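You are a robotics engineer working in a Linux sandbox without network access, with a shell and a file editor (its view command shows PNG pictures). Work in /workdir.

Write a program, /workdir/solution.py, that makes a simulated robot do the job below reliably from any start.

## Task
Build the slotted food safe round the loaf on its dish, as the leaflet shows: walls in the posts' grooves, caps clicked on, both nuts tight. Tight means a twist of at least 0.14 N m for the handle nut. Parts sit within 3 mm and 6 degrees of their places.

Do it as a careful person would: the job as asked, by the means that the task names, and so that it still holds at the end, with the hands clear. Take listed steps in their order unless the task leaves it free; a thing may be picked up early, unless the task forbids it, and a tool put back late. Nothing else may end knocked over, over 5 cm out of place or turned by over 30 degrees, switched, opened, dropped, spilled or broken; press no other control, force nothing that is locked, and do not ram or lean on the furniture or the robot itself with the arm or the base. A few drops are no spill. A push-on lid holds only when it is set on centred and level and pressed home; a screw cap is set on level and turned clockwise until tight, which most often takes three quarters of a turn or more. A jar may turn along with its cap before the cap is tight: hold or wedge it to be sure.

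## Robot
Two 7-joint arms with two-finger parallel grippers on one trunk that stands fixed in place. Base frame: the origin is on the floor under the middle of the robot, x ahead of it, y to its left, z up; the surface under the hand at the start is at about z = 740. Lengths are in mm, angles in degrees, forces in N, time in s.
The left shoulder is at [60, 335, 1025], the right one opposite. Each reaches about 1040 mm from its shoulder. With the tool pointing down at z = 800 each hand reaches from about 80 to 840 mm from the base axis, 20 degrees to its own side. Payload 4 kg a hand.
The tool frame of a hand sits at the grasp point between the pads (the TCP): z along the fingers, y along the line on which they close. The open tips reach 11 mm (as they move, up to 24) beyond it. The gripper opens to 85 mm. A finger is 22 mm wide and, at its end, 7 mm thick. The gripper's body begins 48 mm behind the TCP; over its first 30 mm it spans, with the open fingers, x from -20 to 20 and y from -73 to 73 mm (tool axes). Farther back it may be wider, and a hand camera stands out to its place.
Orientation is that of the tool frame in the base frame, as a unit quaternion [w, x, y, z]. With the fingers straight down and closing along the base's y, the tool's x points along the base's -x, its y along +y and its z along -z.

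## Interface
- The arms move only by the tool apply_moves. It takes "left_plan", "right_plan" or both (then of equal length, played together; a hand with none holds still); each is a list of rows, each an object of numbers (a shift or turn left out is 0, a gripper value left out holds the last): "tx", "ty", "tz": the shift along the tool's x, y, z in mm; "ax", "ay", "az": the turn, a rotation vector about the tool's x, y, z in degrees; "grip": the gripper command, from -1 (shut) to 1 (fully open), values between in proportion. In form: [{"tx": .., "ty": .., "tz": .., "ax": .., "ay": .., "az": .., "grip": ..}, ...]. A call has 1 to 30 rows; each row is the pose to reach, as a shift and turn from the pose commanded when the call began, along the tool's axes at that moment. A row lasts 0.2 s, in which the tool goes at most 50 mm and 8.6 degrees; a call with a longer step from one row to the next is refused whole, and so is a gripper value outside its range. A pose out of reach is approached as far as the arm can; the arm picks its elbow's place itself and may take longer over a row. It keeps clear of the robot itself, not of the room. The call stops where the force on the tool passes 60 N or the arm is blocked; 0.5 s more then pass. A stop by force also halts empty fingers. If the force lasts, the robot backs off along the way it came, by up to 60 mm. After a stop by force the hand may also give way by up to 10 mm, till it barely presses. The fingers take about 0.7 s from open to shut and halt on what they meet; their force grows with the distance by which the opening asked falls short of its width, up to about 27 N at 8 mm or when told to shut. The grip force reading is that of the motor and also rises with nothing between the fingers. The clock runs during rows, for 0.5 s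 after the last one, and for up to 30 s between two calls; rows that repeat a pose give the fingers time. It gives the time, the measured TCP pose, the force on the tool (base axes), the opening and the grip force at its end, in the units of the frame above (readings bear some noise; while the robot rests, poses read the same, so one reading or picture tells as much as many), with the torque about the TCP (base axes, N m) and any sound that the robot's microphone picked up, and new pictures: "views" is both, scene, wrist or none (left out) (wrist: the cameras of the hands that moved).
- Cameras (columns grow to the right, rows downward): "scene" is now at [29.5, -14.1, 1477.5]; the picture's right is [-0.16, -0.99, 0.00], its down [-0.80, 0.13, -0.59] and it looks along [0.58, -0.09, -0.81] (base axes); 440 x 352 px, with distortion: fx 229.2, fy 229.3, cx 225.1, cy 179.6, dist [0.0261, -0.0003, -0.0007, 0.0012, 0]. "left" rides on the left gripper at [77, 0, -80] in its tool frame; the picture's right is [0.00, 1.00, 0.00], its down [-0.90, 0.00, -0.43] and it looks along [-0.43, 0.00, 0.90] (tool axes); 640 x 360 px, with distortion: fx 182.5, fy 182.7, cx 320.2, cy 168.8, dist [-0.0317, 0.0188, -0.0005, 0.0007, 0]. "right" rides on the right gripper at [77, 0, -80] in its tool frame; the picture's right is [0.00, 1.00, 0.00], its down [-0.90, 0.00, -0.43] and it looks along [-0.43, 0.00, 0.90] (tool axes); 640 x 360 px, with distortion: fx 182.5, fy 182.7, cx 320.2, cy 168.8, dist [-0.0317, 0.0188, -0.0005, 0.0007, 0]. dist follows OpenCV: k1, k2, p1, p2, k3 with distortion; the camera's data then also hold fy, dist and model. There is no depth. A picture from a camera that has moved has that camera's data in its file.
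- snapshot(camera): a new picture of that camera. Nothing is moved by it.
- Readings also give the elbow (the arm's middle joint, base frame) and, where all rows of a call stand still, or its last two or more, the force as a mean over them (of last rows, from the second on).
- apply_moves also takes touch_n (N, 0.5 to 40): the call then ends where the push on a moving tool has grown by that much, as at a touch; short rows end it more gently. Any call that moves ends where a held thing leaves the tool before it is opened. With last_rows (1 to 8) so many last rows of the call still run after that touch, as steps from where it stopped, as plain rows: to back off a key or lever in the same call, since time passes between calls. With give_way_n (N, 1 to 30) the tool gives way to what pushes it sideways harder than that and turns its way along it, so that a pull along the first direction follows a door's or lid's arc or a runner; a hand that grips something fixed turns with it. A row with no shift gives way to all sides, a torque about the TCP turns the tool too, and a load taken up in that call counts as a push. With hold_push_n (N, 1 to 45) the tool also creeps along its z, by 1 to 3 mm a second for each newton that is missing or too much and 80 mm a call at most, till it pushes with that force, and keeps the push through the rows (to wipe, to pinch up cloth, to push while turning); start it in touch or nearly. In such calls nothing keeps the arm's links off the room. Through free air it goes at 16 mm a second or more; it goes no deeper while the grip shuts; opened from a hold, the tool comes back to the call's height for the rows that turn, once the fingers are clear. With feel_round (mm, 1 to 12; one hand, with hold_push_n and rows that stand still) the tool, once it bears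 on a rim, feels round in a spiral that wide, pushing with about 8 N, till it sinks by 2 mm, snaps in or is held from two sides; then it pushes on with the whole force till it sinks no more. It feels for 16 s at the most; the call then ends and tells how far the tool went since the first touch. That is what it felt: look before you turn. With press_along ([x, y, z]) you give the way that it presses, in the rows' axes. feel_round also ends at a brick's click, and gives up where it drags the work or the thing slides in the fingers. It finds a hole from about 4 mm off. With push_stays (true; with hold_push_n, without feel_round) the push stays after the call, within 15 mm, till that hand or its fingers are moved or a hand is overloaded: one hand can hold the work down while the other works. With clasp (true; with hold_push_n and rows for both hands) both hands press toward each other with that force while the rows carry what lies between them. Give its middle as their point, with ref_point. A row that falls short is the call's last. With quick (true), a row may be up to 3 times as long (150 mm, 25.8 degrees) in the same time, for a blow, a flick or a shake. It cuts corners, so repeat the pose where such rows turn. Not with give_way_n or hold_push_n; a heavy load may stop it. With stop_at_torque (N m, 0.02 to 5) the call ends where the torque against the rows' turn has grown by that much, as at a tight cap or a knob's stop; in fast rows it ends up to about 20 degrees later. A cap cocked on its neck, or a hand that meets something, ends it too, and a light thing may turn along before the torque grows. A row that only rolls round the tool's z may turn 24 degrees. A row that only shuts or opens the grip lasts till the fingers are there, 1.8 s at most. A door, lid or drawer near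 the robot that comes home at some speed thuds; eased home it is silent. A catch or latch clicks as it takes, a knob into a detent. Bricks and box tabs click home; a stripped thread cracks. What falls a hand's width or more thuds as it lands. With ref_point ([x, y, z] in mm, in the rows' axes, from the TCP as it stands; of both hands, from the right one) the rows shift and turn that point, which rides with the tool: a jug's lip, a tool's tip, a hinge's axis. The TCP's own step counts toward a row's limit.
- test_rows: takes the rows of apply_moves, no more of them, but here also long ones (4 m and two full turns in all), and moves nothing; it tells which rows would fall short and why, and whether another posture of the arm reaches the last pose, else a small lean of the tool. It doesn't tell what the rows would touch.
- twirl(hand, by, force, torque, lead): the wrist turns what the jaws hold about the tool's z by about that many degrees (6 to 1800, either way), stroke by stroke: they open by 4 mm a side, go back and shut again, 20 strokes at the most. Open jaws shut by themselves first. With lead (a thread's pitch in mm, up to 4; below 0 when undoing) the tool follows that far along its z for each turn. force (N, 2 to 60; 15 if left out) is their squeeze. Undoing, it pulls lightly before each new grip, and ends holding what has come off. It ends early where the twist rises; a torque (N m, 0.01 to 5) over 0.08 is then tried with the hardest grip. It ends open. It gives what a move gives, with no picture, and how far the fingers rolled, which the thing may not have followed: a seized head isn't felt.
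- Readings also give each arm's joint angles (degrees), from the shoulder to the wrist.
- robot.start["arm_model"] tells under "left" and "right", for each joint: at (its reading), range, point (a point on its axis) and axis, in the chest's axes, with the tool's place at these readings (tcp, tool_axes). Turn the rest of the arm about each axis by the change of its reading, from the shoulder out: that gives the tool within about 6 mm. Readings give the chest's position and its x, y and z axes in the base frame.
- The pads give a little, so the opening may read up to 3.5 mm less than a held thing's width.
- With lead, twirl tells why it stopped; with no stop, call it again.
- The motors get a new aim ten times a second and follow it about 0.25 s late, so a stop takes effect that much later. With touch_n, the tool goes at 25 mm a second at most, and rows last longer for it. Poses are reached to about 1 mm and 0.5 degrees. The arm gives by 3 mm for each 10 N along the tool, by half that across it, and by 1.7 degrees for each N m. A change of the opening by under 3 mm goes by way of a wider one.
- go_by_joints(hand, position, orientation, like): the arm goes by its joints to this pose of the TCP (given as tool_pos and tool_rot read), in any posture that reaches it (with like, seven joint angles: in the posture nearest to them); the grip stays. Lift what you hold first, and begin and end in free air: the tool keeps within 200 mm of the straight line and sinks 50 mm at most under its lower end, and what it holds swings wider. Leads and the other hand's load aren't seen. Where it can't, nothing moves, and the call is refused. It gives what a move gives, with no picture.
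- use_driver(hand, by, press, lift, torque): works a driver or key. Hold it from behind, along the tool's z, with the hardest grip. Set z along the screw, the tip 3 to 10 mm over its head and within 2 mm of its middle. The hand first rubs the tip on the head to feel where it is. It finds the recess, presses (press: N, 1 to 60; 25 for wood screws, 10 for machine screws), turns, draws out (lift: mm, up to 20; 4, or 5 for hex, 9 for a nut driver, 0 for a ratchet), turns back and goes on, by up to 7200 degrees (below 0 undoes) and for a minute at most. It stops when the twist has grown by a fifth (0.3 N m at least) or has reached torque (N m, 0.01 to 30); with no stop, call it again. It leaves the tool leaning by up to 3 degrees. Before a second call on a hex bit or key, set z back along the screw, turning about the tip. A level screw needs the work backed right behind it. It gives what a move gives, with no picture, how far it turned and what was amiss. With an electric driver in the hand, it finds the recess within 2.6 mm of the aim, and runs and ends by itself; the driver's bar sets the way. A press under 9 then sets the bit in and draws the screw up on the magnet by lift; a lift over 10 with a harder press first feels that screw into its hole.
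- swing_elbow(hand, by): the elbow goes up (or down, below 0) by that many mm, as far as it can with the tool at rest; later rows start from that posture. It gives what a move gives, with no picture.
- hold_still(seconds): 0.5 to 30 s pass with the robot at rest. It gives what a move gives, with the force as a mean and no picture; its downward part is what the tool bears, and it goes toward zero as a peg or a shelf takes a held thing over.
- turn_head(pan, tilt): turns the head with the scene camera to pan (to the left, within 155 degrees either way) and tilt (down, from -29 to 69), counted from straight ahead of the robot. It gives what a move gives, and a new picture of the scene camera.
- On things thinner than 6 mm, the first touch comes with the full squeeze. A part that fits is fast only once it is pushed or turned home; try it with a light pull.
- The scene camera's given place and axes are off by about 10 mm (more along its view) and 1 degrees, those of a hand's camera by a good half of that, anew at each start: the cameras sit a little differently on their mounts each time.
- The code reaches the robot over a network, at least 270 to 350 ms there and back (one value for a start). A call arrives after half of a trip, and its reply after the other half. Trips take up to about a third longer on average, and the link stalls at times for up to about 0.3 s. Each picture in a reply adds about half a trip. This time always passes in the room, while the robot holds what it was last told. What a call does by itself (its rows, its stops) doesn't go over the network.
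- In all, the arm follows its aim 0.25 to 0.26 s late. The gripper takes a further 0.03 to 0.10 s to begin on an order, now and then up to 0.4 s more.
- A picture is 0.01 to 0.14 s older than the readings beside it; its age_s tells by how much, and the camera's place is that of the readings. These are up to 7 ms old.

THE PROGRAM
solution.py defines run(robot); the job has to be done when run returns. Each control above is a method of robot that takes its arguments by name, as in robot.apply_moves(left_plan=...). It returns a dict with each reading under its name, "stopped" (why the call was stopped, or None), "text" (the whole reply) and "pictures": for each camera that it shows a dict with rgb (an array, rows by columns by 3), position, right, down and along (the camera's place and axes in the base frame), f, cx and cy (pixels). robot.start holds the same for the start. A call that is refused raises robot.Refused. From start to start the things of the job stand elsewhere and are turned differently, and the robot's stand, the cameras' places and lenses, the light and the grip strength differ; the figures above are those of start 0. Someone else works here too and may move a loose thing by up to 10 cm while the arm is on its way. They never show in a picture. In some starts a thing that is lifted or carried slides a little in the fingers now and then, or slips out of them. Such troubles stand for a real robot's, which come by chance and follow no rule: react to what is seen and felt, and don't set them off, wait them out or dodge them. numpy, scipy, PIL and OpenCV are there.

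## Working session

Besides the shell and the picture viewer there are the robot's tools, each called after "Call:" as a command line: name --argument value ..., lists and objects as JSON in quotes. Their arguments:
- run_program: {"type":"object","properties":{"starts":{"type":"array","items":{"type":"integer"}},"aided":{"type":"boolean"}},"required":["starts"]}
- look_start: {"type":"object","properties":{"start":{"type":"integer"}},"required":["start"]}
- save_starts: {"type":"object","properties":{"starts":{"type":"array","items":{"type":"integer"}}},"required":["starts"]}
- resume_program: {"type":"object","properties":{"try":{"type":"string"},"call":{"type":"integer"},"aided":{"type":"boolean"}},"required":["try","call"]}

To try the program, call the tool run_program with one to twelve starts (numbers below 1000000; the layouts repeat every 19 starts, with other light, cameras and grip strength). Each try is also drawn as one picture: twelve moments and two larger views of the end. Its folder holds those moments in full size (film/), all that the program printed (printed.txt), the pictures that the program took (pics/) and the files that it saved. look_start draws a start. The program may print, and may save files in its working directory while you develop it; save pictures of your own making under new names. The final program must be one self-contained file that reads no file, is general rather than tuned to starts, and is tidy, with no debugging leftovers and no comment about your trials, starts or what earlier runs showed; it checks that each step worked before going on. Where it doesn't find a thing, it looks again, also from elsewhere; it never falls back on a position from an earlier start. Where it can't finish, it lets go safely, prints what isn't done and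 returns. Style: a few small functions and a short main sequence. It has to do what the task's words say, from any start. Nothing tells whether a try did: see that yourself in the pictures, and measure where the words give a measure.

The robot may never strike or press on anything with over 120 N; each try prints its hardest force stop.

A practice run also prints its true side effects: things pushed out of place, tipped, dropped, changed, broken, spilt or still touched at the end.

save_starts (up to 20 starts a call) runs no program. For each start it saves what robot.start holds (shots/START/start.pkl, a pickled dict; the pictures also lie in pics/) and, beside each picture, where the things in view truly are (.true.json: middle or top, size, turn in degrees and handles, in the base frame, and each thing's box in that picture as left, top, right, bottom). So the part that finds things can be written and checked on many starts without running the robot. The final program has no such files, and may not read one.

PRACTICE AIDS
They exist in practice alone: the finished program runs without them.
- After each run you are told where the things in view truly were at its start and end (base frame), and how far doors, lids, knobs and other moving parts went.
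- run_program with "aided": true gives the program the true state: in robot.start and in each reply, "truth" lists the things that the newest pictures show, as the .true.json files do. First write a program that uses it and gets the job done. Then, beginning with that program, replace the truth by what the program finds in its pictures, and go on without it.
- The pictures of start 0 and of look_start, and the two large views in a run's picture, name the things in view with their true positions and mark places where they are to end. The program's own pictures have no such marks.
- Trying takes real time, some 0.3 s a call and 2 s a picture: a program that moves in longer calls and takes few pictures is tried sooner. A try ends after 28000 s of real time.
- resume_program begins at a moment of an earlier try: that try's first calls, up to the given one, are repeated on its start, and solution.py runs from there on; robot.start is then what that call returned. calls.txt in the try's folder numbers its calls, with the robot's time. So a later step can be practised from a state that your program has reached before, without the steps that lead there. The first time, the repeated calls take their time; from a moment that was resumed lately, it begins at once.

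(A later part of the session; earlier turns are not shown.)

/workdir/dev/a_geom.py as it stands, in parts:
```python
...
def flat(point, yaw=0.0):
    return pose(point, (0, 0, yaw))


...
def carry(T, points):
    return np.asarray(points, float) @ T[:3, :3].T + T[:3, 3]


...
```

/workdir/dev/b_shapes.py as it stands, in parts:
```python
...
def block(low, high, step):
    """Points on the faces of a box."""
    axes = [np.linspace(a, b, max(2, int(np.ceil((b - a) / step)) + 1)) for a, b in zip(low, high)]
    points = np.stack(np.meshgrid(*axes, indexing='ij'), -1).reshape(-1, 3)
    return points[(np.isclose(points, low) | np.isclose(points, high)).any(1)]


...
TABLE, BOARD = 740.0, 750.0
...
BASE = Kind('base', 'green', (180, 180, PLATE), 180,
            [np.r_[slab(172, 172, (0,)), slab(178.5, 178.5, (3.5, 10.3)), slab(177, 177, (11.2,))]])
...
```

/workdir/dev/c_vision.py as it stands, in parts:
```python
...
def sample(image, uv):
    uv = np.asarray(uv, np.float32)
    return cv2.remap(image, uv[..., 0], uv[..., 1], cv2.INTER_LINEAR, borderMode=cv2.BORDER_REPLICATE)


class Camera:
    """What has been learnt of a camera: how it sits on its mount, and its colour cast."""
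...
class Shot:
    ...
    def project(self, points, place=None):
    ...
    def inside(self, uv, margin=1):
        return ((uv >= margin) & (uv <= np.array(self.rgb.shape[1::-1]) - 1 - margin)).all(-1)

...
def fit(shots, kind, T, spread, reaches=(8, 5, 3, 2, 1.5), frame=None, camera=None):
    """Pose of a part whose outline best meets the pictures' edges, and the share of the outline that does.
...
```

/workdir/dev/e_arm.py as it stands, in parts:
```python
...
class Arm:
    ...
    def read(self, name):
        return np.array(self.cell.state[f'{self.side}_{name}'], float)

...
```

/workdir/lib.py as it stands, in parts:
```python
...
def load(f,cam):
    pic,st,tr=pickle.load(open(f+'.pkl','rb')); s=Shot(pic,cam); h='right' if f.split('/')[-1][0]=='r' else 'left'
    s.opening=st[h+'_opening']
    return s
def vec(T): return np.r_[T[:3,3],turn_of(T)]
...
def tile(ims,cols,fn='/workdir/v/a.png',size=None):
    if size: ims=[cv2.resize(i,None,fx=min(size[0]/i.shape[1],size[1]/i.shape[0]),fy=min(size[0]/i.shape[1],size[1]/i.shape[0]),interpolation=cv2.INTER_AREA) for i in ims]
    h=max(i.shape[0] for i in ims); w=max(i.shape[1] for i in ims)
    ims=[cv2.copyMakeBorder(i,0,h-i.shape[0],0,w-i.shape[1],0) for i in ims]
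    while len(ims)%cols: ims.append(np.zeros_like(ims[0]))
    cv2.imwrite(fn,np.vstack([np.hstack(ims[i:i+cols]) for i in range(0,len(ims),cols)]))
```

Call:
run_program --starts '[2,32,42]'

```text
start 2: the program ran to its end; ended at 60 s after 26 calls; force stops 0; side effects: none; picture: runs/009_start2/film.png
truly, at the start (base frame, mm): cake dish middle [407.0, -234.0, 758.0], turned -105.0 degrees; carrot cake loaf middle [374.0, -435.0, 770.0], turned -122.0 degrees; corner post middle [387.0, 30.0, 792.0], turned -90.0 degrees; corner post middle [387.0, -28.0, 792.0], turned -180.0 degrees; corner post middle [387.0, -86.0, 792.0], turned 90.0 degrees; corner post middle [387.0, -144.0, 792.0], turned 0.0 degrees; slotted wall middle [369.0, 270.0, 792.0], turned -90.0 degrees; slotted wall middle [414.0, 270.0, 792.0], turned -90.0 degrees; slotted wall middle [459.0, 270.0, 792.0], turned -90.0 degrees; slotted wall middle [504.0, 270.0, 792.0], turned -90.0 degrees; slotted roof middle [598.0, -415.0, 761.0], turned -161.0 degrees; bow handle middle [549.0, 166.0, 776.0], turned 174.0 degrees; rod cap middle [730.0, 280.0, 748.0], turned -87.0 degrees; rod cap middle [714.0, 355.0, 748.0], turned -95.0 degrees; rod cap middle [739.0, 199.0, 748.0], turned -65.0 degrees; rod cap middle [435.0, 27.0, 758.0], turned -179.0 degrees
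truly, at the end (base frame, mm): cake dish middle [407.0, -234.0, 758.0], turned -105.0 degrees; carrot cake loaf middle [374.0, -435.0, 770.0], turned -122.0 degrees; corner post middle [387.0, 30.0, 792.0], turned -90.0 degrees; corner post middle [387.0, -28.0, 792.0], turned -180.0 degrees; corner post middle [387.0, -86.0, 792.0], turned 90.0 degrees; corner post middle [387.0, -144.0, 792.0], turned 0.0 degrees; slotted wall middle [369.0, 270.0, 792.0], turned -90.0 degrees; slotted wall middle [414.0, 270.0, 792.0], turned -90.0 degrees; slotted wall middle [459.0, 270.0, 792.0], turned -90.0 degrees; slotted wall middle [504.0, 270.0, 792.0], turned -90.0 degrees; slotted roof middle [598.0, -415.0, 761.0], turned -161.0 degrees; bow handle middle [549.0, 166.0, 776.0], turned 174.0 degrees; rod cap middle [730.0, 280.0, 748.0], turned -87.0 degrees; rod cap middle [714.0, 355.0, 748.0], turned -95.0 degrees; rod cap middle [739.0, 199.0, 748.0], turned -65.0 degrees; rod cap middle [435.0, 27.0, 758.0], turned -179.0 degrees
[566. -64.]
14.6 [ 329.8  600.5 1029.8] [-48.5  11.4  -3.9  96.8   0.7  71.7 124.4]
18.1 [ 329.5 -600.  1030.1] [-47.6  11.5  -2.9  96.6   0.6  72.  124.8]
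[-8.4 32.2  7.6 61.6 -3.8 86.1 15.2]
[ 3.2 30.9  3.  63.4 -1.2 85.8 -0.5]

start 32: the program ran to its end; ended at 56 s after 26 calls; force stops 0; side effects: none; picture: runs/009_start32/film.png
truly, at the start (base frame, mm): cake dish middle [335.0, -258.0, 758.0], turned 65.0 degrees; carrot cake loaf middle [316.0, -447.0, 770.0], turned 85.0 degrees; corner post middle [337.0, 30.0, 792.0], turned -90.0 degrees; corner post middle [337.0, -28.0, 792.0], turned 180.0 degrees; corner post middle [337.0, -86.0, 792.0], turned 90.0 degrees; corner post middle [337.0, -144.0, 792.0], turned 0.0 degrees; slotted wall middle [319.0, 270.0, 792.0], turned -90.0 degrees; slotted wall middle [364.0, 270.0, 792.0], turned -90.0 degrees; slotted wall middle [409.0, 270.0, 792.0], turned -90.0 degrees; slotted wall middle [454.0, 270.0, 792.0], turned -90.0 degrees; slotted roof middle [532.0, -323.0, 761.0], turned -66.0 degrees; bow handle middle [511.0, 256.0, 776.0], turned 88.0 degrees; rod cap middle [624.0, 83.0, 758.0], turned -107.0 degrees; rod cap middle [396.0, 8.0, 758.0], turned 52.0 degrees; rod cap middle [662.0, 362.0, 748.0], turned 5.0 degrees; rod cap middle [552.0, 212.0, 758.0], turned -120.0 degrees
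truly, at the end (base frame, mm): cake dish middle [335.0, -258.0, 758.0], turned 65.0 degrees; carrot cake loaf middle [316.0, -447.0, 770.0], turned 85.0 degrees; corner post middle [337.0, 30.0, 792.0], turned -90.0 degrees; corner post middle [337.0, -28.0, 792.0], turned 180.0 degrees; corner post middle [337.0, -86.0, 792.0], turned 90.0 degrees; corner post middle [337.0, -144.0, 792.0], turned 0.0 degrees; slotted wall middle [319.0, 270.0, 792.0], turned -90.0 degrees; slotted wall middle [364.0, 270.0, 792.0], turned -90.0 degrees; slotted wall middle [409.0, 270.0, 792.0], turned -90.0 degrees; slotted wall middle [454.0, 270.0, 792.0], turned -90.0 degrees; slotted roof middle [532.0, -323.0, 761.0], turned -66.0 degrees; bow handle middle [511.0, 256.0, 776.0], turned 88.0 degrees; rod cap middle [624.0, 83.0, 758.0], turned -107.0 degrees; rod cap middle [396.0, 8.0, 758.0], turned 52.0 degrees; rod cap middle [662.0, 362.0, 748.0], turned 5.0 degrees; rod cap middle [552.0, 212.0, 758.0], turned -120.0 degrees
[522. -64.]
9.2 [ 329.7  599.6 1030.1] [-48.4  11.3  -4.   96.9   0.9  71.6 124.5]
12.9 [ 329.5 -599.8 1030.4] [-47.2  11.3  -2.3  96.8   0.3  71.8 124.8]
[-9.5 26.2  6.6 72.2 -3.  81.5 15.7]
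[ 3.8 24.4  3.7 74.7 -1.6 80.9 -0.2]

start 42: the program ran to its end; ended at 55 s after 26 calls; force stops 0; side effects: none; picture: runs/009_start42/film.png
truly, at the start (base frame, mm): cake dish middle [288.0, -183.0, 758.0], turned -175.0 degrees; carrot cake loaf middle [266.0, -334.0, 770.0], turned -10.0 degrees; corner post middle [287.0, 80.0, 792.0], turned -90.0 degrees; corner post middle [287.0, 22.0, 792.0], turned -180.0 degrees; corner post middle [287.0, -36.0, 792.0], turned 90.0 degrees; corner post middle [287.0, -94.0, 792.0], turned 0.0 degrees; slotted wall middle [269.0, 320.0, 792.0], turned -90.0 degrees; slotted wall middle [314.0, 320.0, 792.0], turned -90.0 degrees; slotted wall middle [359.0, 320.0, 792.0], turned -90.0 degrees; slotted wall middle [404.0, 320.0, 792.0], turned -90.0 degrees; slotted roof middle [487.0, -255.0, 761.0], turned -87.0 degrees; bow handle middle [596.0, 452.0, 772.0], turned 28.0 degrees; rod cap middle [486.0, 162.0, 758.0], turned 115.0 degrees; rod cap middle [440.0, 304.0, 758.0], turned -49.0 degrees; rod cap middle [442.0, 151.0, 758.0], turned 20.0 degrees; rod cap middle [345.0, 13.0, 758.0], turned -127.0 degrees
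truly, at the end (base frame, mm): cake dish middle [288.0, -183.0, 758.0], turned -175.0 degrees; carrot cake loaf middle [266.0, -334.0, 770.0], turned -10.0 degrees; corner post middle [287.0, 80.0, 792.0], turned -90.0 degrees; corner post middle [287.0, 22.0, 792.0], turned -180.0 degrees; corner post middle [287.0, -36.0, 792.0], turned 90.0 degrees; corner post middle [287.0, -94.0, 792.0], turned 0.0 degrees; slotted wall middle [269.0, 320.0, 792.0], turned -90.0 degrees; slotted wall middle [314.0, 320.0, 792.0], turned -90.0 degrees; slotted wall middle [359.0, 320.0, 792.0], turned -90.0 degrees; slotted wall middle [404.0, 320.0, 792.0], turned -90.0 degrees; slotted roof middle [487.0, -255.0, 761.0], turned -87.0 degrees; bow handle middle [596.0, 452.0, 772.0], turned 28.0 degrees; rod cap middle [486.0, 162.0, 758.0], turned 115.0 degrees; rod cap middle [440.0, 304.0, 758.0], turned -49.0 degrees; rod cap middle [442.0, 151.0, 758.0], turned 20.0 degrees; rod cap middle [345.0, 13.0, 758.0], turned -127.0 degrees
[466. -20.]
9.0 [ 329.6  600.5 1030. ] [-47.8  11.4  -2.9  96.7   0.4  71.8 125.1]
12.4 [ 329.6 -600.2 1029.9] [-49.8  11.7  -5.3  96.5   0.9  72.1 124.3]
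[-7.9 17.2  2.6 84.8 -0.8 78.  10.4]
[-2.  17.1  3.2 85.  -1.1 78.   5.2]
```

Call:
run_program --starts '[7,9,12,14,15,16,17,18]'

```text
start 7: the program ran to its end; ended at 49 s after 26 calls; force stops 0; side effects: none; picture: runs/010_start7/film.png
truly, at the start (base frame, mm): cake dish middle [271.0, -331.0, 758.0], turned 47.0 degrees; carrot cake loaf middle [305.0, -475.0, 770.0], turned 36.0 degrees; corner post middle [287.0, 30.0, 792.0], turned -90.0 degrees; corner post middle [287.0, -28.0, 792.0], turned 180.0 degrees; corner post middle [287.0, -86.0, 792.0], turned 90.0 degrees; corner post middle [287.0, -144.0, 792.0], turned 0.0 degrees; slotted wall middle [269.0, 270.0, 792.0], turned -90.0 degrees; slotted wall middle [314.0, 270.0, 792.0], turned -90.0 degrees; slotted wall middle [359.0, 270.0, 792.0], turned -90.0 degrees; slotted wall middle [404.0, 270.0, 792.0], turned -90.0 degrees; slotted roof middle [487.0, -305.0, 761.0], turned -87.0 degrees; bow handle middle [564.0, 348.0, 776.0], turned -53.0 degrees; rod cap middle [468.0, 261.0, 758.0], turned 179.0 degrees; rod cap middle [426.0, 354.0, 758.0], turned 13.0 degrees; rod cap middle [397.0, 177.0, 758.0], turned 81.0 degrees; rod cap middle [435.0, 226.0, 758.0], turned -174.0 degrees
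truly, at the end (base frame, mm): cake dish middle [271.0, -331.0, 758.0], turned 47.0 degrees; carrot cake loaf middle [305.0, -475.0, 770.0], turned 36.0 degrees; corner post middle [287.0, 30.0, 792.0], turned -90.0 degrees; corner post middle [287.0, -28.0, 792.0], turned 180.0 degrees; corner post middle [287.0, -86.0, 792.0], turned 90.0 degrees; corner post middle [287.0, -144.0, 792.0], turned 0.0 degrees; slotted wall middle [269.0, 270.0, 792.0], turned -90.0 degrees; slotted wall middle [314.0, 270.0, 792.0], turned -90.0 degrees; slotted wall middle [359.0, 270.0, 792.0], turned -90.0 degrees; slotted wall middle [404.0, 270.0, 792.0], turned -90.0 degrees; slotted roof middle [487.0, -305.0, 761.0], turned -87.0 degrees; bow handle middle [564.0, 348.0, 776.0], turned -53.0 degrees; rod cap middle [468.0, 261.0, 758.0], turned 179.0 degrees; rod cap middle [426.0, 354.0, 758.0], turned 13.0 degrees; rod cap middle [397.0, 177.0, 758.0], turned 81.0 degrees; rod cap middle [435.0, 226.0, 758.0], turned -174.0 degrees
[470. -72.]
2.8 [ 329.3  600.1 1030.3] [-52.4  11.6  -8.6  96.6   1.7  71.9 123.6]
6.4 [ 329.7 -600.4 1029.9] [-47.   11.3  -2.2  96.8   0.6  71.6 124.6]
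[-13.6  19.6   3.4  81.4  -1.1  79.2  16.9]
[ 4.4 17.4  2.2 84.9 -0.6 77.9 -2.1]

start 9: the program ran to its end; ended at 61 s after 26 calls; force stops 0; side effects: none; picture: runs/010_start9/film.png
truly, at the start (base frame, mm): cake dish middle [295.0, -225.0, 758.0], turned -164.0 degrees; carrot cake loaf middle [305.0, -486.0, 770.0], turned 168.0 degrees; corner post middle [287.0, 30.0, 792.0], turned -90.0 degrees; corner post middle [287.0, -28.0, 792.0], turned 180.0 degrees; corner post middle [287.0, -86.0, 792.0], turned 90.0 degrees; corner post middle [287.0, -144.0, 792.0], turned 0.0 degrees; slotted wall middle [269.0, 270.0, 792.0], turned -90.0 degrees; slotted wall middle [314.0, 270.0, 792.0], turned -90.0 degrees; slotted wall middle [359.0, 270.0, 792.0], turned -90.0 degrees; slotted wall middle [404.0, 270.0, 792.0], turned -90.0 degrees; slotted roof middle [490.0, -354.0, 761.0], turned 107.0 degrees; bow handle middle [484.0, 52.0, 776.0], turned 175.0 degrees; rod cap middle [521.0, 341.0, 758.0], turned 71.0 degrees; rod cap middle [442.0, 267.0, 758.0], turned -153.0 degrees; rod cap middle [304.0, 79.0, 758.0], turned 44.0 degrees; rod cap middle [649.0, 276.0, 748.0], turned 106.0 degrees
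truly, at the end (base frame, mm): cake dish middle [295.0, -225.0, 758.0], turned -164.0 degrees; carrot cake loaf middle [305.0, -486.0, 770.0], turned 168.0 degrees; corner post middle [287.0, 30.0, 792.0], turned -90.0 degrees; corner post middle [287.0, -28.0, 792.0], turned 180.0 degrees; corner post middle [287.0, -86.0, 792.0], turned 90.0 degrees; corner post middle [287.0, -144.0, 792.0], turned 0.0 degrees; slotted wall middle [269.0, 270.0, 792.0], turned -90.0 degrees; slotted wall middle [314.0, 270.0, 792.0], turned -90.0 degrees; slotted wall middle [359.0, 270.0, 792.0], turned -90.0 degrees; slotted wall middle [404.0, 270.0, 792.0], turned -90.0 degrees; slotted roof middle [490.0, -354.0, 761.0], turned 107.0 degrees; bow handle middle [484.0, 52.0, 776.0], turned 175.0 degrees; rod cap middle [521.0, 341.0, 758.0], turned 71.0 degrees; rod cap middle [442.0, 267.0, 758.0], turned -153.0 degrees; rod cap middle [304.0, 79.0, 758.0], turned 44.0 degrees; rod cap middle [649.0, 276.0, 748.0], turned 106.0 degrees
[470. -64.]
14.5 [ 329.3  600.1 1029.6] [-49.   11.5  -4.5  96.7   0.9  71.9 124. ]
18.2 [ 329.5 -600.4 1029.5] [-48.5  11.6  -4.   96.6   0.9  71.9 124.2]
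[-12.3  19.2   3.4  82.2  -0.8  78.5  15.7]
[ 3.2 17.2  2.2 84.9 -0.5 77.8 -1.1]

start 12: the program ran to its end; ended at 49 s after 26 calls; force stops 0; side effects: none; picture: runs/010_start12/film.png
truly, at the start (base frame, mm): cake dish middle [372.0, -286.0, 758.0], turned -13.0 degrees; carrot cake loaf middle [333.0, -428.0, 770.0], turned -85.0 degrees; corner post middle [387.0, -20.0, 792.0], turned -90.0 degrees; corner post middle [387.0, -78.0, 792.0], turned -180.0 degrees; corner post middle [387.0, -136.0, 792.0], turned 90.0 degrees; corner post middle [387.0, -194.0, 792.0], turned 0.0 degrees; slotted wall middle [369.0, 220.0, 792.0], turned -90.0 degrees; slotted wall middle [414.0, 220.0, 792.0], turned -90.0 degrees; slotted wall middle [459.0, 220.0, 792.0], turned -90.0 degrees; slotted wall middle [504.0, 220.0, 792.0], turned -90.0 degrees; slotted roof middle [580.0, -396.0, 761.0], turned 2.0 degrees; bow handle middle [609.0, 309.0, 776.0], turned 16.0 degrees; rod cap middle [542.0, 105.0, 758.0], turned -133.0 degrees; rod cap middle [622.0, 43.0, 758.0], turned -90.0 degrees; rod cap middle [388.0, 64.0, 758.0], turned 77.0 degrees; rod cap middle [592.0, 243.0, 758.0], turned -62.0 degrees
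truly, at the end (base frame, mm): cake dish middle [372.0, -286.0, 758.0], turned -13.0 degrees; carrot cake loaf middle [333.0, -428.0, 770.0], turned -85.0 degrees; corner post middle [387.0, -20.0, 792.0], turned -90.0 degrees; corner post middle [387.0, -78.0, 792.0], turned -180.0 degrees; corner post middle [387.0, -136.0, 792.0], turned 90.0 degrees; corner post middle [387.0, -194.0, 792.0], turned 0.0 degrees; slotted wall middle [369.0, 220.0, 792.0], turned -90.0 degrees; slotted wall middle [414.0, 220.0, 792.0], turned -90.0 degrees; slotted wall middle [459.0, 220.0, 792.0], turned -90.0 degrees; slotted wall middle [504.0, 220.0, 792.0], turned -90.0 degrees; slotted roof middle [580.0, -396.0, 761.0], turned 2.0 degrees; bow handle middle [609.0, 309.0, 776.0], turned 16.0 degrees; rod cap middle [542.0, 105.0, 758.0], turned -133.0 degrees; rod cap middle [622.0, 43.0, 758.0], turned -90.0 degrees; rod cap middle [388.0, 64.0, 758.0], turned 77.0 degrees; rod cap middle [592.0, 243.0, 758.0], turned -62.0 degrees
[ 570. -124.]
3.3 [ 330.   600.7 1029.9] [-48.7  11.6  -3.9  96.6   0.5  71.9 124.6]
6.6 [ 329.2 -600.2 1030. ] [-50.6  11.6  -6.5  96.6   1.3  71.9 123.9]
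[-13.6  35.5  10.2  55.9  -6.   89.   22.1]
[ 6.5 32.1 -2.3 61.5  1.2 86.3 -8.5]

start 14: the program ran to its end; ended at 51 s after 26 calls; force stops 0; side effects: none; picture: runs/010_start14/film.png
truly, at the start (base frame, mm): cake dish middle [347.0, -270.0, 758.0], turned -86.0 degrees; carrot cake loaf middle [360.0, -487.0, 770.0], turned 83.0 degrees; corner post middle [337.0, 30.0, 792.0], turned -90.0 degrees; corner post middle [337.0, -28.0, 792.0], turned 180.0 degrees; corner post middle [337.0, -86.0, 792.0], turned 90.0 degrees; corner post middle [337.0, -144.0, 792.0], turned 0.0 degrees; slotted wall middle [319.0, 270.0, 792.0], turned -90.0 degrees; slotted wall middle [364.0, 270.0, 792.0], turned -90.0 degrees; slotted wall middle [409.0, 270.0, 792.0], turned -90.0 degrees; slotted wall middle [454.0, 270.0, 792.0], turned -90.0 degrees; slotted roof middle [537.0, -305.0, 761.0], turned -87.0 degrees; bow handle middle [531.0, 293.0, 776.0], turned 113.0 degrees; rod cap middle [705.0, 208.0, 748.0], turned -31.0 degrees; rod cap middle [617.0, 387.0, 748.0], turned 107.0 degrees; rod cap middle [341.0, 103.0, 758.0], turned -107.0 degrees; rod cap middle [378.0, 120.0, 758.0], turned -27.0 degrees
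truly, at the end (base frame, mm): cake dish middle [347.0, -270.0, 758.0], turned -86.0 degrees; carrot cake loaf middle [360.0, -487.0, 770.0], turned 83.0 degrees; corner post middle [337.0, 30.0, 792.0], turned -90.0 degrees; corner post middle [337.0, -28.0, 792.0], turned 180.0 degrees; corner post middle [337.0, -86.0, 792.0], turned 90.0 degrees; corner post middle [337.0, -144.0, 792.0], turned 0.0 degrees; slotted wall middle [319.0, 270.0, 792.0], turned -90.0 degrees; slotted wall middle [364.0, 270.0, 792.0], turned -90.0 degrees; slotted wall middle [409.0, 270.0, 792.0], turned -90.0 degrees; slotted wall middle [454.0, 270.0, 792.0], turned -90.0 degrees; slotted roof middle [537.0, -305.0, 761.0], turned -87.0 degrees; bow handle middle [531.0, 293.0, 776.0], turned 113.0 degrees; rod cap middle [705.0, 208.0, 748.0], turned -31.0 degrees; rod cap middle [617.0, 387.0, 748.0], turned 107.0 degrees; rod cap middle [341.0, 103.0, 758.0], turned -107.0 degrees; rod cap middle [378.0, 120.0, 758.0], turned -27.0 degrees
[522. -72.]
3.8 [ 329.7  600.2 1030.4] [-52.2  11.6  -8.6  96.5   1.9  71.9 123.2]
6.9 [ 329.6 -600.1 1030.5] [-50.4  11.5  -6.1  96.7   1.   71.8 124.3]
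[-9.8 26.5  7.  71.  -3.  82.7 16.6]
[ 4.5 24.9  2.9 73.2 -0.9 82.3 -1.5]

start 15: the program ran to its end; ended at 48 s after 26 calls; force stops 0; side effects: none; picture: runs/010_start15/film.png
truly, at the start (base frame, mm): cake dish middle [321.0, -243.0, 758.0], turned -135.0 degrees; carrot cake loaf middle [356.0, -515.0, 769.0], turned 89.0 degrees; corner post middle [337.0, 30.0, 792.0], turned -90.0 degrees; corner post middle [337.0, -28.0, 792.0], turned -180.0 degrees; corner post middle [337.0, -86.0, 792.0], turned 90.0 degrees; corner post middle [337.0, -144.0, 792.0], turned 0.0 degrees; slotted wall middle [319.0, 270.0, 792.0], turned -90.0 degrees; slotted wall middle [364.0, 270.0, 792.0], turned -90.0 degrees; slotted wall middle [409.0, 270.0, 792.0], turned -90.0 degrees; slotted wall middle [454.0, 270.0, 792.0], turned -90.0 degrees; slotted roof middle [525.0, -404.0, 761.0], turned 4.0 degrees; bow handle middle [384.0, 3.0, 776.0], turned -82.0 degrees; rod cap middle [424.0, 139.0, 758.0], turned 123.0 degrees; rod cap middle [280.0, 200.0, 758.0], turned 109.0 degrees; rod cap middle [527.0, 170.0, 758.0], turned -158.0 degrees; rod cap middle [647.0, 354.0, 758.0], turned 179.0 degrees
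truly, at the end (base frame, mm): cake dish middle [321.0, -243.0, 758.0], turned -135.0 degrees; carrot cake loaf middle [356.0, -515.0, 769.0], turned 89.0 degrees; corner post middle [337.0, 30.0, 792.0], turned -90.0 degrees; corner post middle [337.0, -28.0, 792.0], turned -180.0 degrees; corner post middle [337.0, -86.0, 792.0], turned 90.0 degrees; corner post middle [337.0, -144.0, 792.0], turned 0.0 degrees; slotted wall middle [319.0, 270.0, 792.0], turned -90.0 degrees; slotted wall middle [364.0, 270.0, 792.0], turned -90.0 degrees; slotted wall middle [409.0, 270.0, 792.0], turned -90.0 degrees; slotted wall middle [454.0, 270.0, 792.0], turned -90.0 degrees; slotted roof middle [525.0, -404.0, 761.0], turned 4.0 degrees; bow handle middle [384.0, 3.0, 776.0], turned -82.0 degrees; rod cap middle [424.0, 139.0, 758.0], turned 123.0 degrees; rod cap middle [280.0, 200.0, 758.0], turned 109.0 degrees; rod cap middle [527.0, 170.0, 758.0], turned -158.0 degrees; rod cap middle [647.0, 354.0, 758.0], turned 179.0 degrees
[514. -72.]
2.7 [ 329.9  600.1 1030.2] [-50.1  11.6  -5.8  96.5   1.   71.9 124. ]
5.9 [ 329.6 -600.6 1030. ] [-49.9  11.6  -5.7  96.6   1.2  71.9 124.2]
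[-10.1  25.1   7.4  73.2  -2.8  81.9  16.9]
[ 4.9 23.2  4.1 76.3 -1.7 80.5 -0.7]

start 16: the program ran to its end; ended at 48 s after 26 calls; force stops 0; side effects: none; picture: runs/010_start16/film.png
truly, at the start (base frame, mm): cake dish middle [347.0, -270.0, 758.0], turned -86.0 degrees; carrot cake loaf middle [316.0, -371.0, 770.0], turned 2.0 degrees; corner post middle [337.0, 30.0, 792.0], turned -90.0 degrees; corner post middle [337.0, -28.0, 792.0], turned -180.0 degrees; corner post middle [337.0, -86.0, 792.0], turned 90.0 degrees; corner post middle [337.0, -144.0, 792.0], turned 0.0 degrees; slotted wall middle [319.0, 270.0, 792.0], turned -90.0 degrees; slotted wall middle [364.0, 270.0, 792.0], turned -90.0 degrees; slotted wall middle [409.0, 270.0, 792.0], turned -90.0 degrees; slotted wall middle [454.0, 270.0, 792.0], turned -90.0 degrees; slotted roof middle [533.0, -422.0, 761.0], turned 51.0 degrees; bow handle middle [510.0, 346.0, 776.0], turned 61.0 degrees; rod cap middle [706.0, 287.0, 748.0], turned 26.0 degrees; rod cap middle [493.0, 233.0, 758.0], turned -114.0 degrees; rod cap middle [308.0, 67.0, 758.0], turned 28.0 degrees; rod cap middle [636.0, -184.0, 758.0], turned -3.0 degrees
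truly, at the end (base frame, mm): cake dish middle [347.0, -270.0, 758.0], turned -86.0 degrees; carrot cake loaf middle [316.0, -371.0, 770.0], turned 2.0 degrees; corner post middle [337.0, 30.0, 792.0], turned -90.0 degrees; corner post middle [337.0, -28.0, 792.0], turned -180.0 degrees; corner post middle [337.0, -86.0, 792.0], turned 90.0 degrees; corner post middle [337.0, -144.0, 792.0], turned 0.0 degrees; slotted wall middle [319.0, 270.0, 792.0], turned -90.0 degrees; slotted wall middle [364.0, 270.0, 792.0], turned -90.0 degrees; slotted wall middle [409.0, 270.0, 792.0], turned -90.0 degrees; slotted wall middle [454.0, 270.0, 792.0], turned -90.0 degrees; slotted roof middle [533.0, -422.0, 761.0], turned 51.0 degrees; bow handle middle [510.0, 346.0, 776.0], turned 61.0 degrees; rod cap middle [706.0, 287.0, 748.0], turned 26.0 degrees; rod cap middle [493.0, 233.0, 758.0], turned -114.0 degrees; rod cap middle [308.0, 67.0, 758.0], turned 28.0 degrees; rod cap middle [636.0, -184.0, 758.0], turned -3.0 degrees
[530. -68.]
3.6 [ 330.   600.6 1029.8] [-50.9  11.6  -6.9  96.6   1.4  71.8 123.6]
6.8 [ 329.3 -600.3 1029.9] [-51.2  11.8  -7.2  96.4   1.5  72.1 123.8]
[-9.7 27.8  6.7 68.9 -3.1 83.6 15.9]
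[ 4.1 25.8  3.6 72.3 -1.6 82.  -0.2]

start 17: the program ran to its end; ended at 50 s after 26 calls; force stops 0; side effects: none; picture: runs/010_start17/film.png
truly, at the start (base frame, mm): cake dish middle [329.0, -189.0, 758.0], turned -50.0 degrees; carrot cake loaf middle [371.0, -417.0, 770.0], turned 84.0 degrees; corner post middle [337.0, 80.0, 792.0], turned -90.0 degrees; corner post middle [337.0, 22.0, 792.0], turned -180.0 degrees; corner post middle [337.0, -36.0, 792.0], turned 90.0 degrees; corner post middle [337.0, -94.0, 792.0], turned 0.0 degrees; slotted wall middle [319.0, 320.0, 792.0], turned -90.0 degrees; slotted wall middle [364.0, 320.0, 792.0], turned -90.0 degrees; slotted wall middle [409.0, 320.0, 792.0], turned -90.0 degrees; slotted wall middle [454.0, 320.0, 792.0], turned -90.0 degrees; slotted roof middle [537.0, -255.0, 761.0], turned -87.0 degrees; bow handle middle [390.0, 57.0, 776.0], turned 90.0 degrees; rod cap middle [442.0, 223.0, 758.0], turned 16.0 degrees; rod cap middle [520.0, 104.0, 758.0], turned -49.0 degrees; rod cap middle [643.0, 442.0, 748.0], turned -82.0 degrees; rod cap middle [583.0, 333.0, 758.0], turned 176.0 degrees
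truly, at the end (base frame, mm): cake dish middle [329.0, -189.0, 758.0], turned -50.0 degrees; carrot cake loaf middle [371.0, -417.0, 770.0], turned 84.0 degrees; corner post middle [337.0, 80.0, 792.0], turned -90.0 degrees; corner post middle [337.0, 22.0, 792.0], turned -180.0 degrees; corner post middle [337.0, -36.0, 792.0], turned 90.0 degrees; corner post middle [337.0, -94.0, 792.0], turned 0.0 degrees; slotted wall middle [319.0, 320.0, 792.0], turned -90.0 degrees; slotted wall middle [364.0, 320.0, 792.0], turned -90.0 degrees; slotted wall middle [409.0, 320.0, 792.0], turned -90.0 degrees; slotted wall middle [454.0, 320.0, 792.0], turned -90.0 degrees; slotted roof middle [537.0, -255.0, 761.0], turned -87.0 degrees; bow handle middle [390.0, 57.0, 776.0], turned 90.0 degrees; rod cap middle [442.0, 223.0, 758.0], turned 16.0 degrees; rod cap middle [520.0, 104.0, 758.0], turned -49.0 degrees; rod cap middle [643.0, 442.0, 748.0], turned -82.0 degrees; rod cap middle [583.0, 333.0, 758.0], turned 176.0 degrees
[518. -16.]
3.6 [ 329.7  600.1 1030.4] [-51.7  11.8  -7.7  96.4   1.5  72.1 123.6]
6.6 [ 329.7 -600.7 1030.1] [-49.9  11.5  -5.6  96.7   1.2  71.7 123.9]
[-3.7 24.4  6.5 74.3 -2.6 81.4  9.9]
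[-1.2 23.9  4.8 75.2 -2.  80.9  6. ]

start 18: the program ran to its end; ended at 49 s after 26 calls; force stops 0; side effects: none; picture: runs/010_start18/film.png
truly, at the start (base frame, mm): cake dish middle [297.0, -290.0, 758.0], turned -70.0 degrees; carrot cake loaf middle [245.0, -439.0, 770.0], turned -99.0 degrees; corner post middle [287.0, -20.0, 792.0], turned -90.0 degrees; corner post middle [287.0, -78.0, 792.0], turned -180.0 degrees; corner post middle [287.0, -136.0, 792.0], turned 90.0 degrees; corner post middle [287.0, -194.0, 792.0], turned 0.0 degrees; slotted wall middle [269.0, 220.0, 792.0], turned -90.0 degrees; slotted wall middle [314.0, 220.0, 792.0], turned -90.0 degrees; slotted wall middle [359.0, 220.0, 792.0], turned -90.0 degrees; slotted wall middle [404.0, 220.0, 792.0], turned -90.0 degrees; slotted roof middle [487.0, -355.0, 761.0], turned -87.0 degrees; bow handle middle [493.0, 150.0, 776.0], turned -65.0 degrees; rod cap middle [561.0, 49.0, 758.0], turned -80.0 degrees; rod cap middle [472.0, -4.0, 758.0], turned -42.0 degrees; rod cap middle [299.0, 70.0, 758.0], turned -136.0 degrees; rod cap middle [257.0, 97.0, 758.0], turned -103.0 degrees
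truly, at the end (base frame, mm): cake dish middle [297.0, -290.0, 758.0], turned -70.0 degrees; carrot cake loaf middle [245.0, -439.0, 770.0], turned -99.0 degrees; corner post middle [287.0, -20.0, 792.0], turned -90.0 degrees; corner post middle [287.0, -78.0, 792.0], turned -180.0 degrees; corner post middle [287.0, -136.0, 792.0], turned 90.0 degrees; corner post middle [287.0, -194.0, 792.0], turned 0.0 degrees; slotted wall middle [269.0, 220.0, 792.0], turned -90.0 degrees; slotted wall middle [314.0, 220.0, 792.0], turned -90.0 degrees; slotted wall middle [359.0, 220.0, 792.0], turned -90.0 degrees; slotted wall middle [404.0, 220.0, 792.0], turned -90.0 degrees; slotted roof middle [487.0, -355.0, 761.0], turned -87.0 degrees; bow handle middle [493.0, 150.0, 776.0], turned -65.0 degrees; rod cap middle [561.0, 49.0, 758.0], turned -80.0 degrees; rod cap middle [472.0, -4.0, 758.0], turned -42.0 degrees; rod cap middle [299.0, 70.0, 758.0], turned -136.0 degrees; rod cap middle [257.0, 97.0, 758.0], turned -103.0 degrees
[ 474. -116.]
3.6 [ 329.4  600.3 1029.7] [-49.6  11.6  -5.   96.6   0.7  71.9 124.4]
7.8 [ 329.6 -600.3 1029.9] [-51.2  11.7  -7.2  96.5   1.5  72.  123.6]
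[-26.6  22.7  -8.   76.9   3.   81.   18.6]
[ 9.  18.6  0.7 83.2 -0.1 78.1 -8.2]
```

```bash
cd /workdir && mkdir -p data && for d in runs/00[789]_* runs/010_*; do n=${d##*start}; [ -f $d/survey.pkl ] && cp $d/survey.pkl data/$n.pkl; done; ls data; ls runs/010_start7 shots/7 shots/7/pics; cat >> lib.py <<'E'
def survey(n):
    c,pics=pickle.load(open(f'/workdir/data/{n}.pkl','rb'))
    cams={'left':Camera(),'right':Camera()}
    return c,{s:[Shot(p,cams[s]) for h,p,st in pics if h==s] for s in cams},cams
def bgr(s): return np.ascontiguousarray(s.rgb.astype(np.uint8)[::-1,::-1,::-1])
E
python3 - <<'E'
exec(open('/workdir/lib.py').read())
c,S,cams=survey(15)
tile([bgr(s) for h in ('right','left') for s in S[h]],3)
E
```

```text
0.pkl
1.pkl
10.pkl
11.pkl
12.pkl
14.pkl
15.pkl
16.pkl
17.pkl
18.pkl
2.pkl
3.pkl
32.pkl
4.pkl
42.pkl
5.pkl
6.pkl
7.pkl
8.pkl
9.pkl
runs/010_start7:
calls.txt
film
film.png
pics
printed.txt
solution.py
survey.pkl

shots/7:
pics
start.pkl

shots/7/pics:
000_left.json
000_left.png
000_left.true.json
000_right.json
000_right.png
000_right.true.json
000_scene.json
000_scene.png
000_scene.true.json
```

View /workdir/v/a.png

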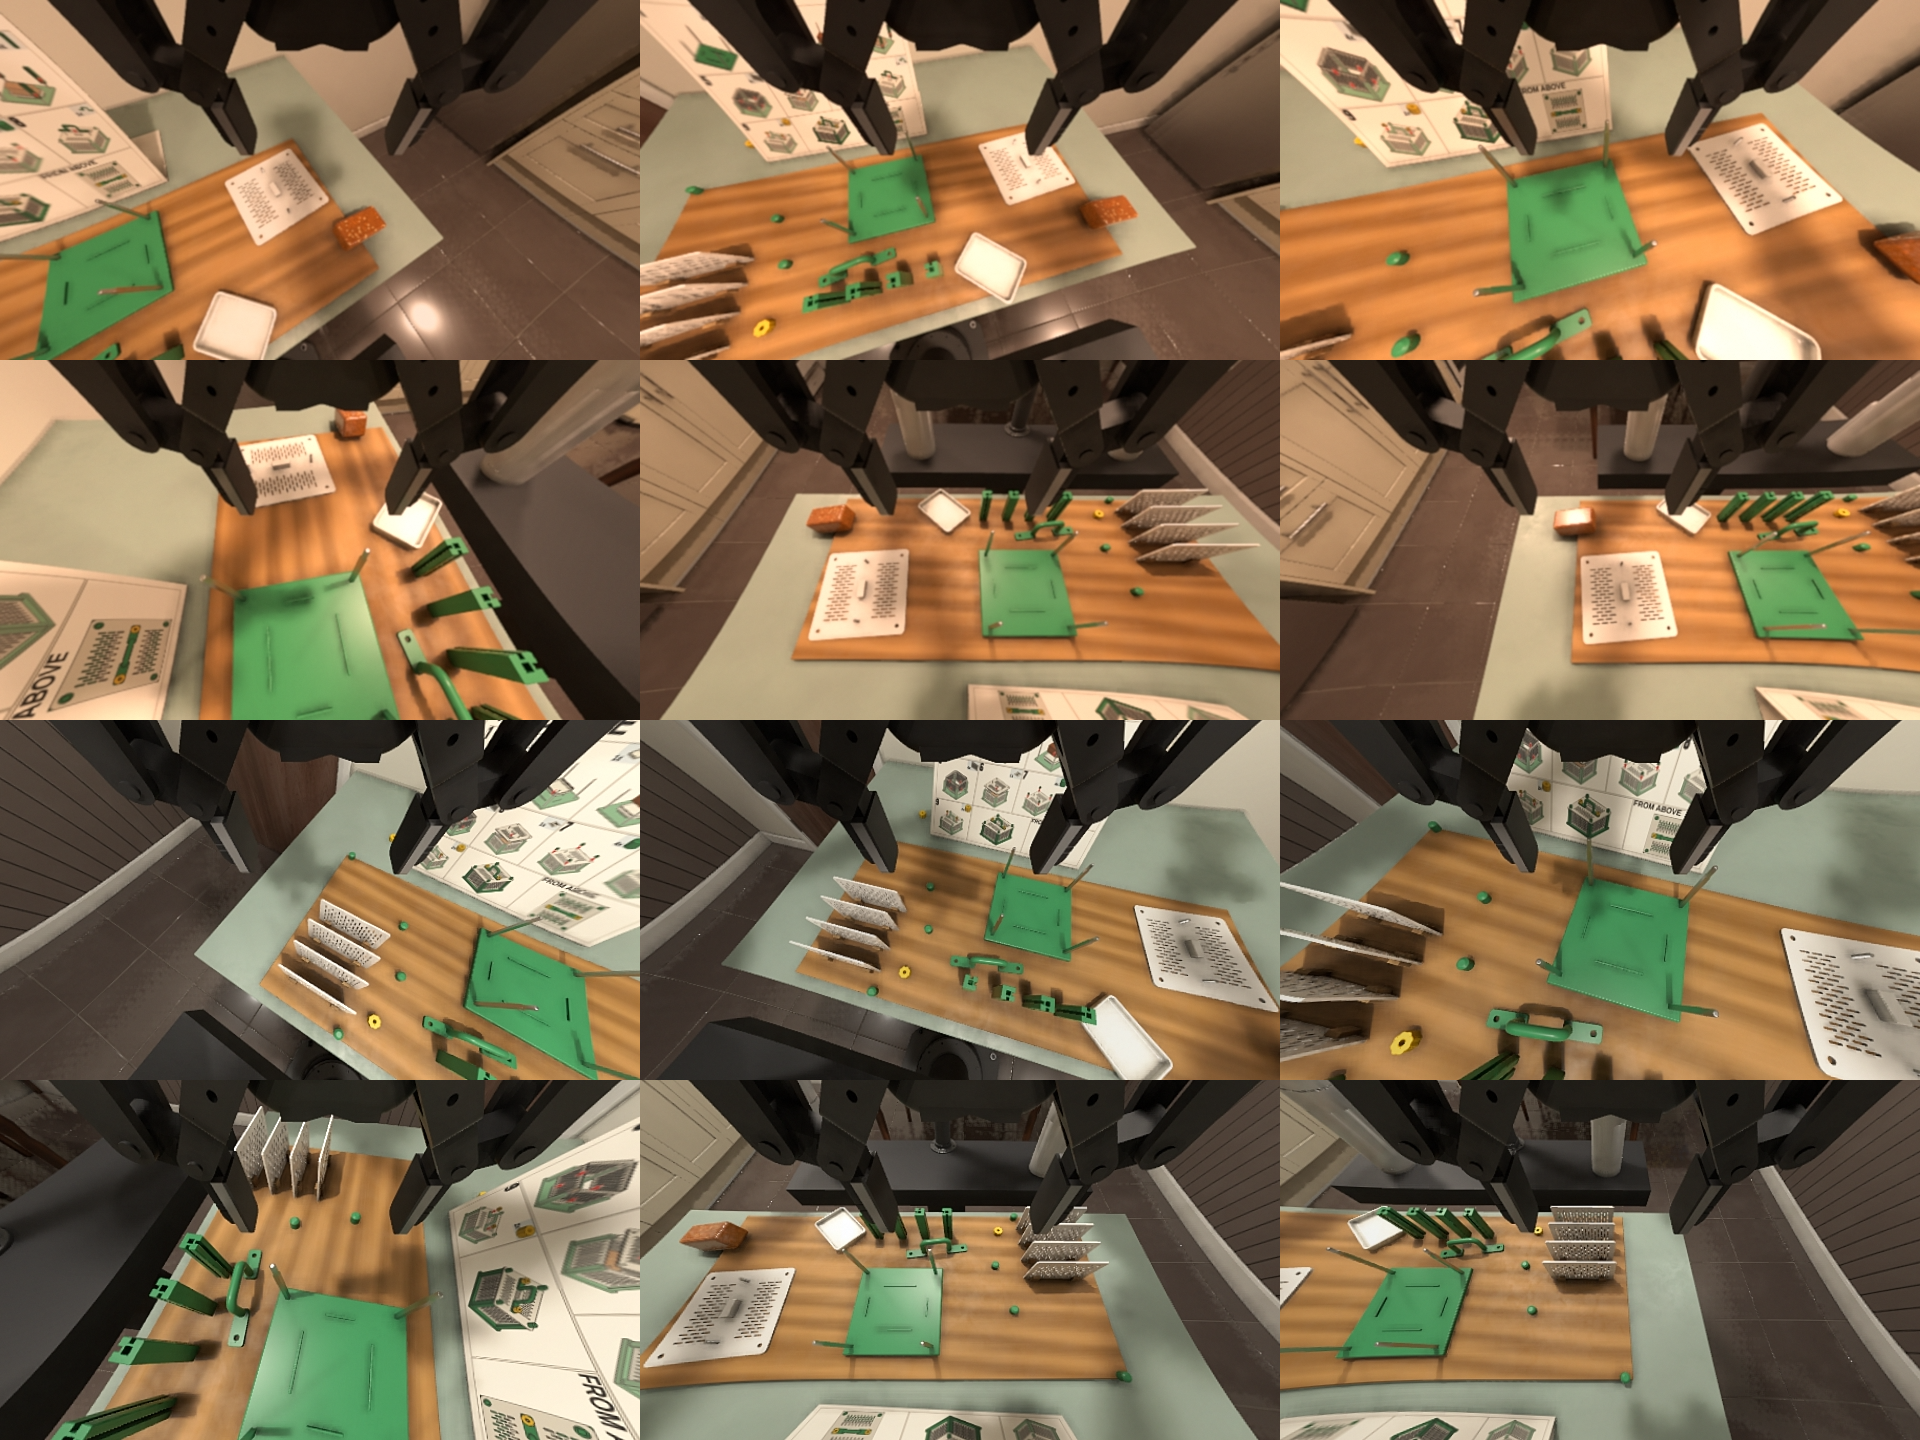

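```bash
cd /workdir && cat > dev/t7.py <<'E'
exec(open('/workdir/lib.py').read())
import time,os
def med(shots,T,pts):
    v=[]
    for s in shots:
        uv=s.project(carry(T,pts))[None]; ok=s.inside(uv)&(sample(s.rgb,uv).max(-1)>70)
        v.append(np.c_[sample(s.ratios,uv)[ok],sample(s.rgb,uv)[ok][:,1]])
    return np.median(np.concatenate(v),0)
out={}
for n in sorted(int(f[:-4]) for f in os.listdir('data') if f[:-4].isdigit()):
    c,S,cams=survey(n)
    for h in ('right','left'):
        t=time.time()
        T=flat((*c,BOARD))
        g=med(S[h],T,block((-60,-60,12),(60,60,12),8)); w=med(S[h],T,block((-80,-130,0),(80,-110,0),8))
        cams[h].cast=g[:2]-(-0.72,-0.42)
        T,sh=fit(S[h],BASE,T,(20,20,2,0,0,10),(24,16,8,5,3,2,1.5,1.5),camera=cams[h])
        print(n,h[0],vec(T)[[0,1,2,5]],round(sh,2),vec(cams[h].mount),'g',g,'w-g',w[:2]-g[:2],round(time.time()-t,1))
        out[n,h]=(T,cams[h].mount,cams[h].cast)
pickle.dump(out,open('data/cal.pk','wb'))
E
python3 dev/t7.py
```

```text
0 r [ 621.6  -169.87  750.21    0.25] 0.67 [-3.38 -0.06  1.67  0.31  0.32 -0.3 ] g [ -0.74  -0.32 154.7 ] w-g [ 0.93 -0.04] 0.5
0 l [ 621.61 -170.11  760.82   -0.03] 0.54 [ 1.19  6.26 -4.75  0.49  0.27 -0.15] g [ -0.75  -0.34 133.12] w-g [ 0.98 -0.06] 0.5
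1 r [522.14 -69.9  747.68   0.14] 0.68 [ -3.     7.07 -12.81   0.19   0.14  -0.12] g [ -0.66  -0.38 146.74] w-g [ 0.94 -0.03] 0.6
1 l [522.81 -69.6  749.11  -0.06] 0.66 [-3.48  1.8  -4.11  0.13  0.18 -0.45] g [ -0.67  -0.38 138.73] w-g [ 0.97 -0.05] 0.5
2 r [572.3  -70.4  749.08   0.1 ] 0.66 [-1.6   3.33  7.08 -0.42 -0.2   0.16] g [ -0.61  -0.39 157.44] w-g [ 0.93 -0.05] 0.6
2 l [572.36 -70.65 750.03  -0.03] 0.67 [-3.73 -0.25  1.12 -0.05 -0.21 -0.42] g [ -0.63  -0.41 141.43] w-g [ 0.96 -0.05] 0.5
3 r [522.   -69.56 750.04   0.16] 0.68 [ 0.41  3.36  0.92  0.04 -0.28 -0.29] g [ -0.63  -0.43 138.53] w-g [ 0.94 -0.04] 0.5
3 l [522.81 -69.77 749.25   0.03] 0.66 [ 4.88  3.38  5.12  0.37 -0.19  0.08] g [ -0.65  -0.44 131.77] w-g [ 0.98 -0.05] 0.5
4 r [471.92 -19.68 750.39   0.2 ] 0.66 [-0.57 -5.58  3.59  0.43  0.78 -0.52] g [ -0.65  -0.4  128.65] w-g [ 0.94 -0.04] 0.5
4 l [472.14 -20.17 749.57  -0.09] 0.68 [ 2.89 -3.93 -5.87  0.11 -0.03  0.25] g [ -0.69  -0.38 126.96] w-g [ 0.97 -0.05] 0.5
5 r [ 522.53 -169.85  750.44    0.21] 0.66 [ 1.33 -1.57  5.92  0.23 -0.25 -0.03] g [ -0.74  -0.36 139.05] w-g [ 0.98 -0.02] 0.6
5 l [ 522.26 -170.18  748.92   -0.03] 0.63 [ 3.32  2.58 -0.74 -0.47  0.6  -0.24] g [ -0.79  -0.31 151.32] w-g [ 0.95 -0.04] 0.5
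6 r [571.76 -69.9  749.65   0.14] 0.67 [-0.79  1.7   4.11  0.16 -0.    0.15] g [ -0.64  -0.42 151.74] w-g [ 0.95 -0.03] 0.6
6 l [572.42 -70.04 749.23  -0.08] 0.62 [ 2.35 -0.83 10.51 -0.04  0.27 -0.23] g [ -0.67  -0.43 132.  ] w-g [ 0.95 -0.04] 0.5
7 r [471.98 -69.97 749.67   0.05] 0.67 [ 2.58 -2.95 -4.27 -0.26  0.05 -0.11] g [ -0.61  -0.44 134.68] w-g [ 0.92 -0.04] 0.6
7 l [472.07 -70.1  749.84  -0.02] 0.65 [-2.35 -4.14  5.21 -0.56  0.06  0.5 ] g [ -0.62  -0.45 137.84] w-g [ 0.97 -0.05] 0.5
8 r [571.62 -19.77 750.2    0.1 ] 0.68 [ 0.54  5.77 -4.96 -0.01 -0.25  0.43] g [ -0.67  -0.38 122.58] w-g [ 0.96 -0.03] 0.5
8 l [572.04 -19.63 749.2    0.04] 0.63 [ 2.38 -2.09  4.51 -0.04 -0.02 -0.58] g [ -0.71  -0.4  118.1 ] w-g [ 0.98 -0.05] 0.5
9 r [472.16 -70.01 749.46   0.11] 0.68 [-3.   -0.34 -2.28 -0.35 -0.47  0.22] g [ -0.63  -0.41 150.02] w-g [ 0.94 -0.03] 0.6
9 l [472.53 -70.29 750.32  -0.13] 0.65 [ 2.73  2.96 -8.56  0.04 -0.19 -0.56] g [ -0.71  -0.39 136.19] w-g [ 0.97 -0.06] 0.5
10 r [521.86 -70.01 758.47   0.25] 0.55 [ 3.44  4.39 -0.1  -0.18  0.26  0.55] g [ -0.68  -0.4  144.31] w-g [ 0.93 -0.04] 0.5
10 l [522.39 -69.65 749.01  -0.11] 0.68 [ 2.47  0.49 -5.47  0.5  -0.2   0.31] g [ -0.6   -0.47 146.16] w-g [ 0.95 -0.04] 0.5
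11 r [521.41 -69.9  749.6    0.18] 0.69 [-0.19 -2.73 -3.15 -0.22  0.5  -0.04] g [ -0.59  -0.48 144.43] w-g [ 0.93 -0.05] 0.5
11 l [521.58 -70.39 749.96   0.16] 0.67 [ 1.93  0.02 -2.08 -0.22 -0.44  0.4 ] g [ -0.66  -0.47 155.98] w-g [ 0.97 -0.06] 0.5
12 r [ 571.99 -120.85  749.07    0.13] 0.69 [ 2.91  1.35  1.41 -0.32 -0.21  0.22] g [ -0.76  -0.32 155.82] w-g [ 0.96 -0.06] 0.5
12 l [ 571.66 -120.8   750.59   -0.01] 0.63 [ 0.24 -2.98 13.63 -0.24 -0.36  0.  ] g [ -0.73  -0.41 137.15] w-g [ 0.97 -0.04] 0.5
14 r [521.   -69.92 749.16   0.19] 0.65 [ 5.98 -6.5   2.58  0.02 -0.02 -0.21] g [ -0.61  -0.42 164.2 ] w-g [ 0.92 -0.05] 0.6
14 l [521.74 -70.51 749.49  -0.  ] 0.65 [-2.8   2.    5.81  0.18 -0.27  0.45] g [ -0.66  -0.42 149.93] w-g [ 0.96 -0.06] 0.5
15 r [522.29 -70.04 749.36   0.07] 0.69 [ 0.85 -0.66 -2.4  -0.41  0.13 -0.03] g [ -0.47  -0.55 154.5 ] w-g [ 0.92 -0.05] 0.6
15 l [521.9  -70.42 749.75   0.  ] 0.64 [ 3.79  0.35  0.58  0.35 -0.43 -0.36] g [ -0.63  -0.45 147.41] w-g [ 0.94 -0.06] 0.5
16 r [521.98 -69.71 749.54   0.17] 0.62 [-2.58 -7.28 -4.2   0.06  0.77  0.07] g [ -0.67  -0.41 151.  ] w-g [ 0.94 -0.04] 0.6
16 l [522.19 -70.12 748.47   0.05] 0.64 [ -2.7    0.73 -11.65  -0.03  -0.54   0.16] g [ -0.61  -0.43 150.02] w-g [ 0.95 -0.06] 0.6
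17 r [521.84 -20.26 755.36   0.07] 0.55 [ 5.05  0.65  3.64 -0.2  -0.11 -0.39] g [ -0.64  -0.36 141.82] w-g [ 0.93 -0.04] 0.5
17 l [521.83 -19.73 749.38   0.06] 0.64 [ 1.17  2.47 -5.95 -0.59  0.29 -0.66] g [ -0.69  -0.36 141.9 ] w-g [ 0.96 -0.06] 0.5
18 r [ 472.74 -120.06  749.49    0.26] 0.64 [ 1.46 -7.2  11.27 -0.05 -0.06 -0.5 ] g [ -0.66  -0.38 149.24] w-g [ 0.95 -0.03] 0.6
18 l [ 472.93 -120.98  750.43    0.02] 0.64 [-2.83 -0.44  6.4   0.72 -0.39 -0.46] g [ -0.67  -0.38 152.4 ] w-g [ 0.93 -0.04] 0.5
32 r [522.21 -69.63 817.38   0.27] 0.59 [ -1.78  28.54 -59.31   0.38  -0.1   -0.45] g [ -0.62  -0.37 158.19] w-g [ 0.91 -0.04] 0.5
32 l [522.16 -70.44 749.65  -0.04] 0.65 [ 2.76  5.2  -2.06 -0.25 -0.24  0.42] g [ -0.65  -0.41 134.69] w-g [ 0.96 -0.07] 0.5
42 r [471.04 -20.3  750.34   0.06] 0.65 [-3.76  0.27  1.49 -0.34 -0.06  0.25] g [ -0.69  -0.35 137.64] w-g [ 0.94 -0.03] 0.6
42 l [471.62 -20.68 750.19  -0.11] 0.62 [ 2.94  3.87 11.39 -0.05  0.29 -0.29] g [ -0.84  -0.3  145.23] w-g [ 0.97 -0.02] 0.6
```

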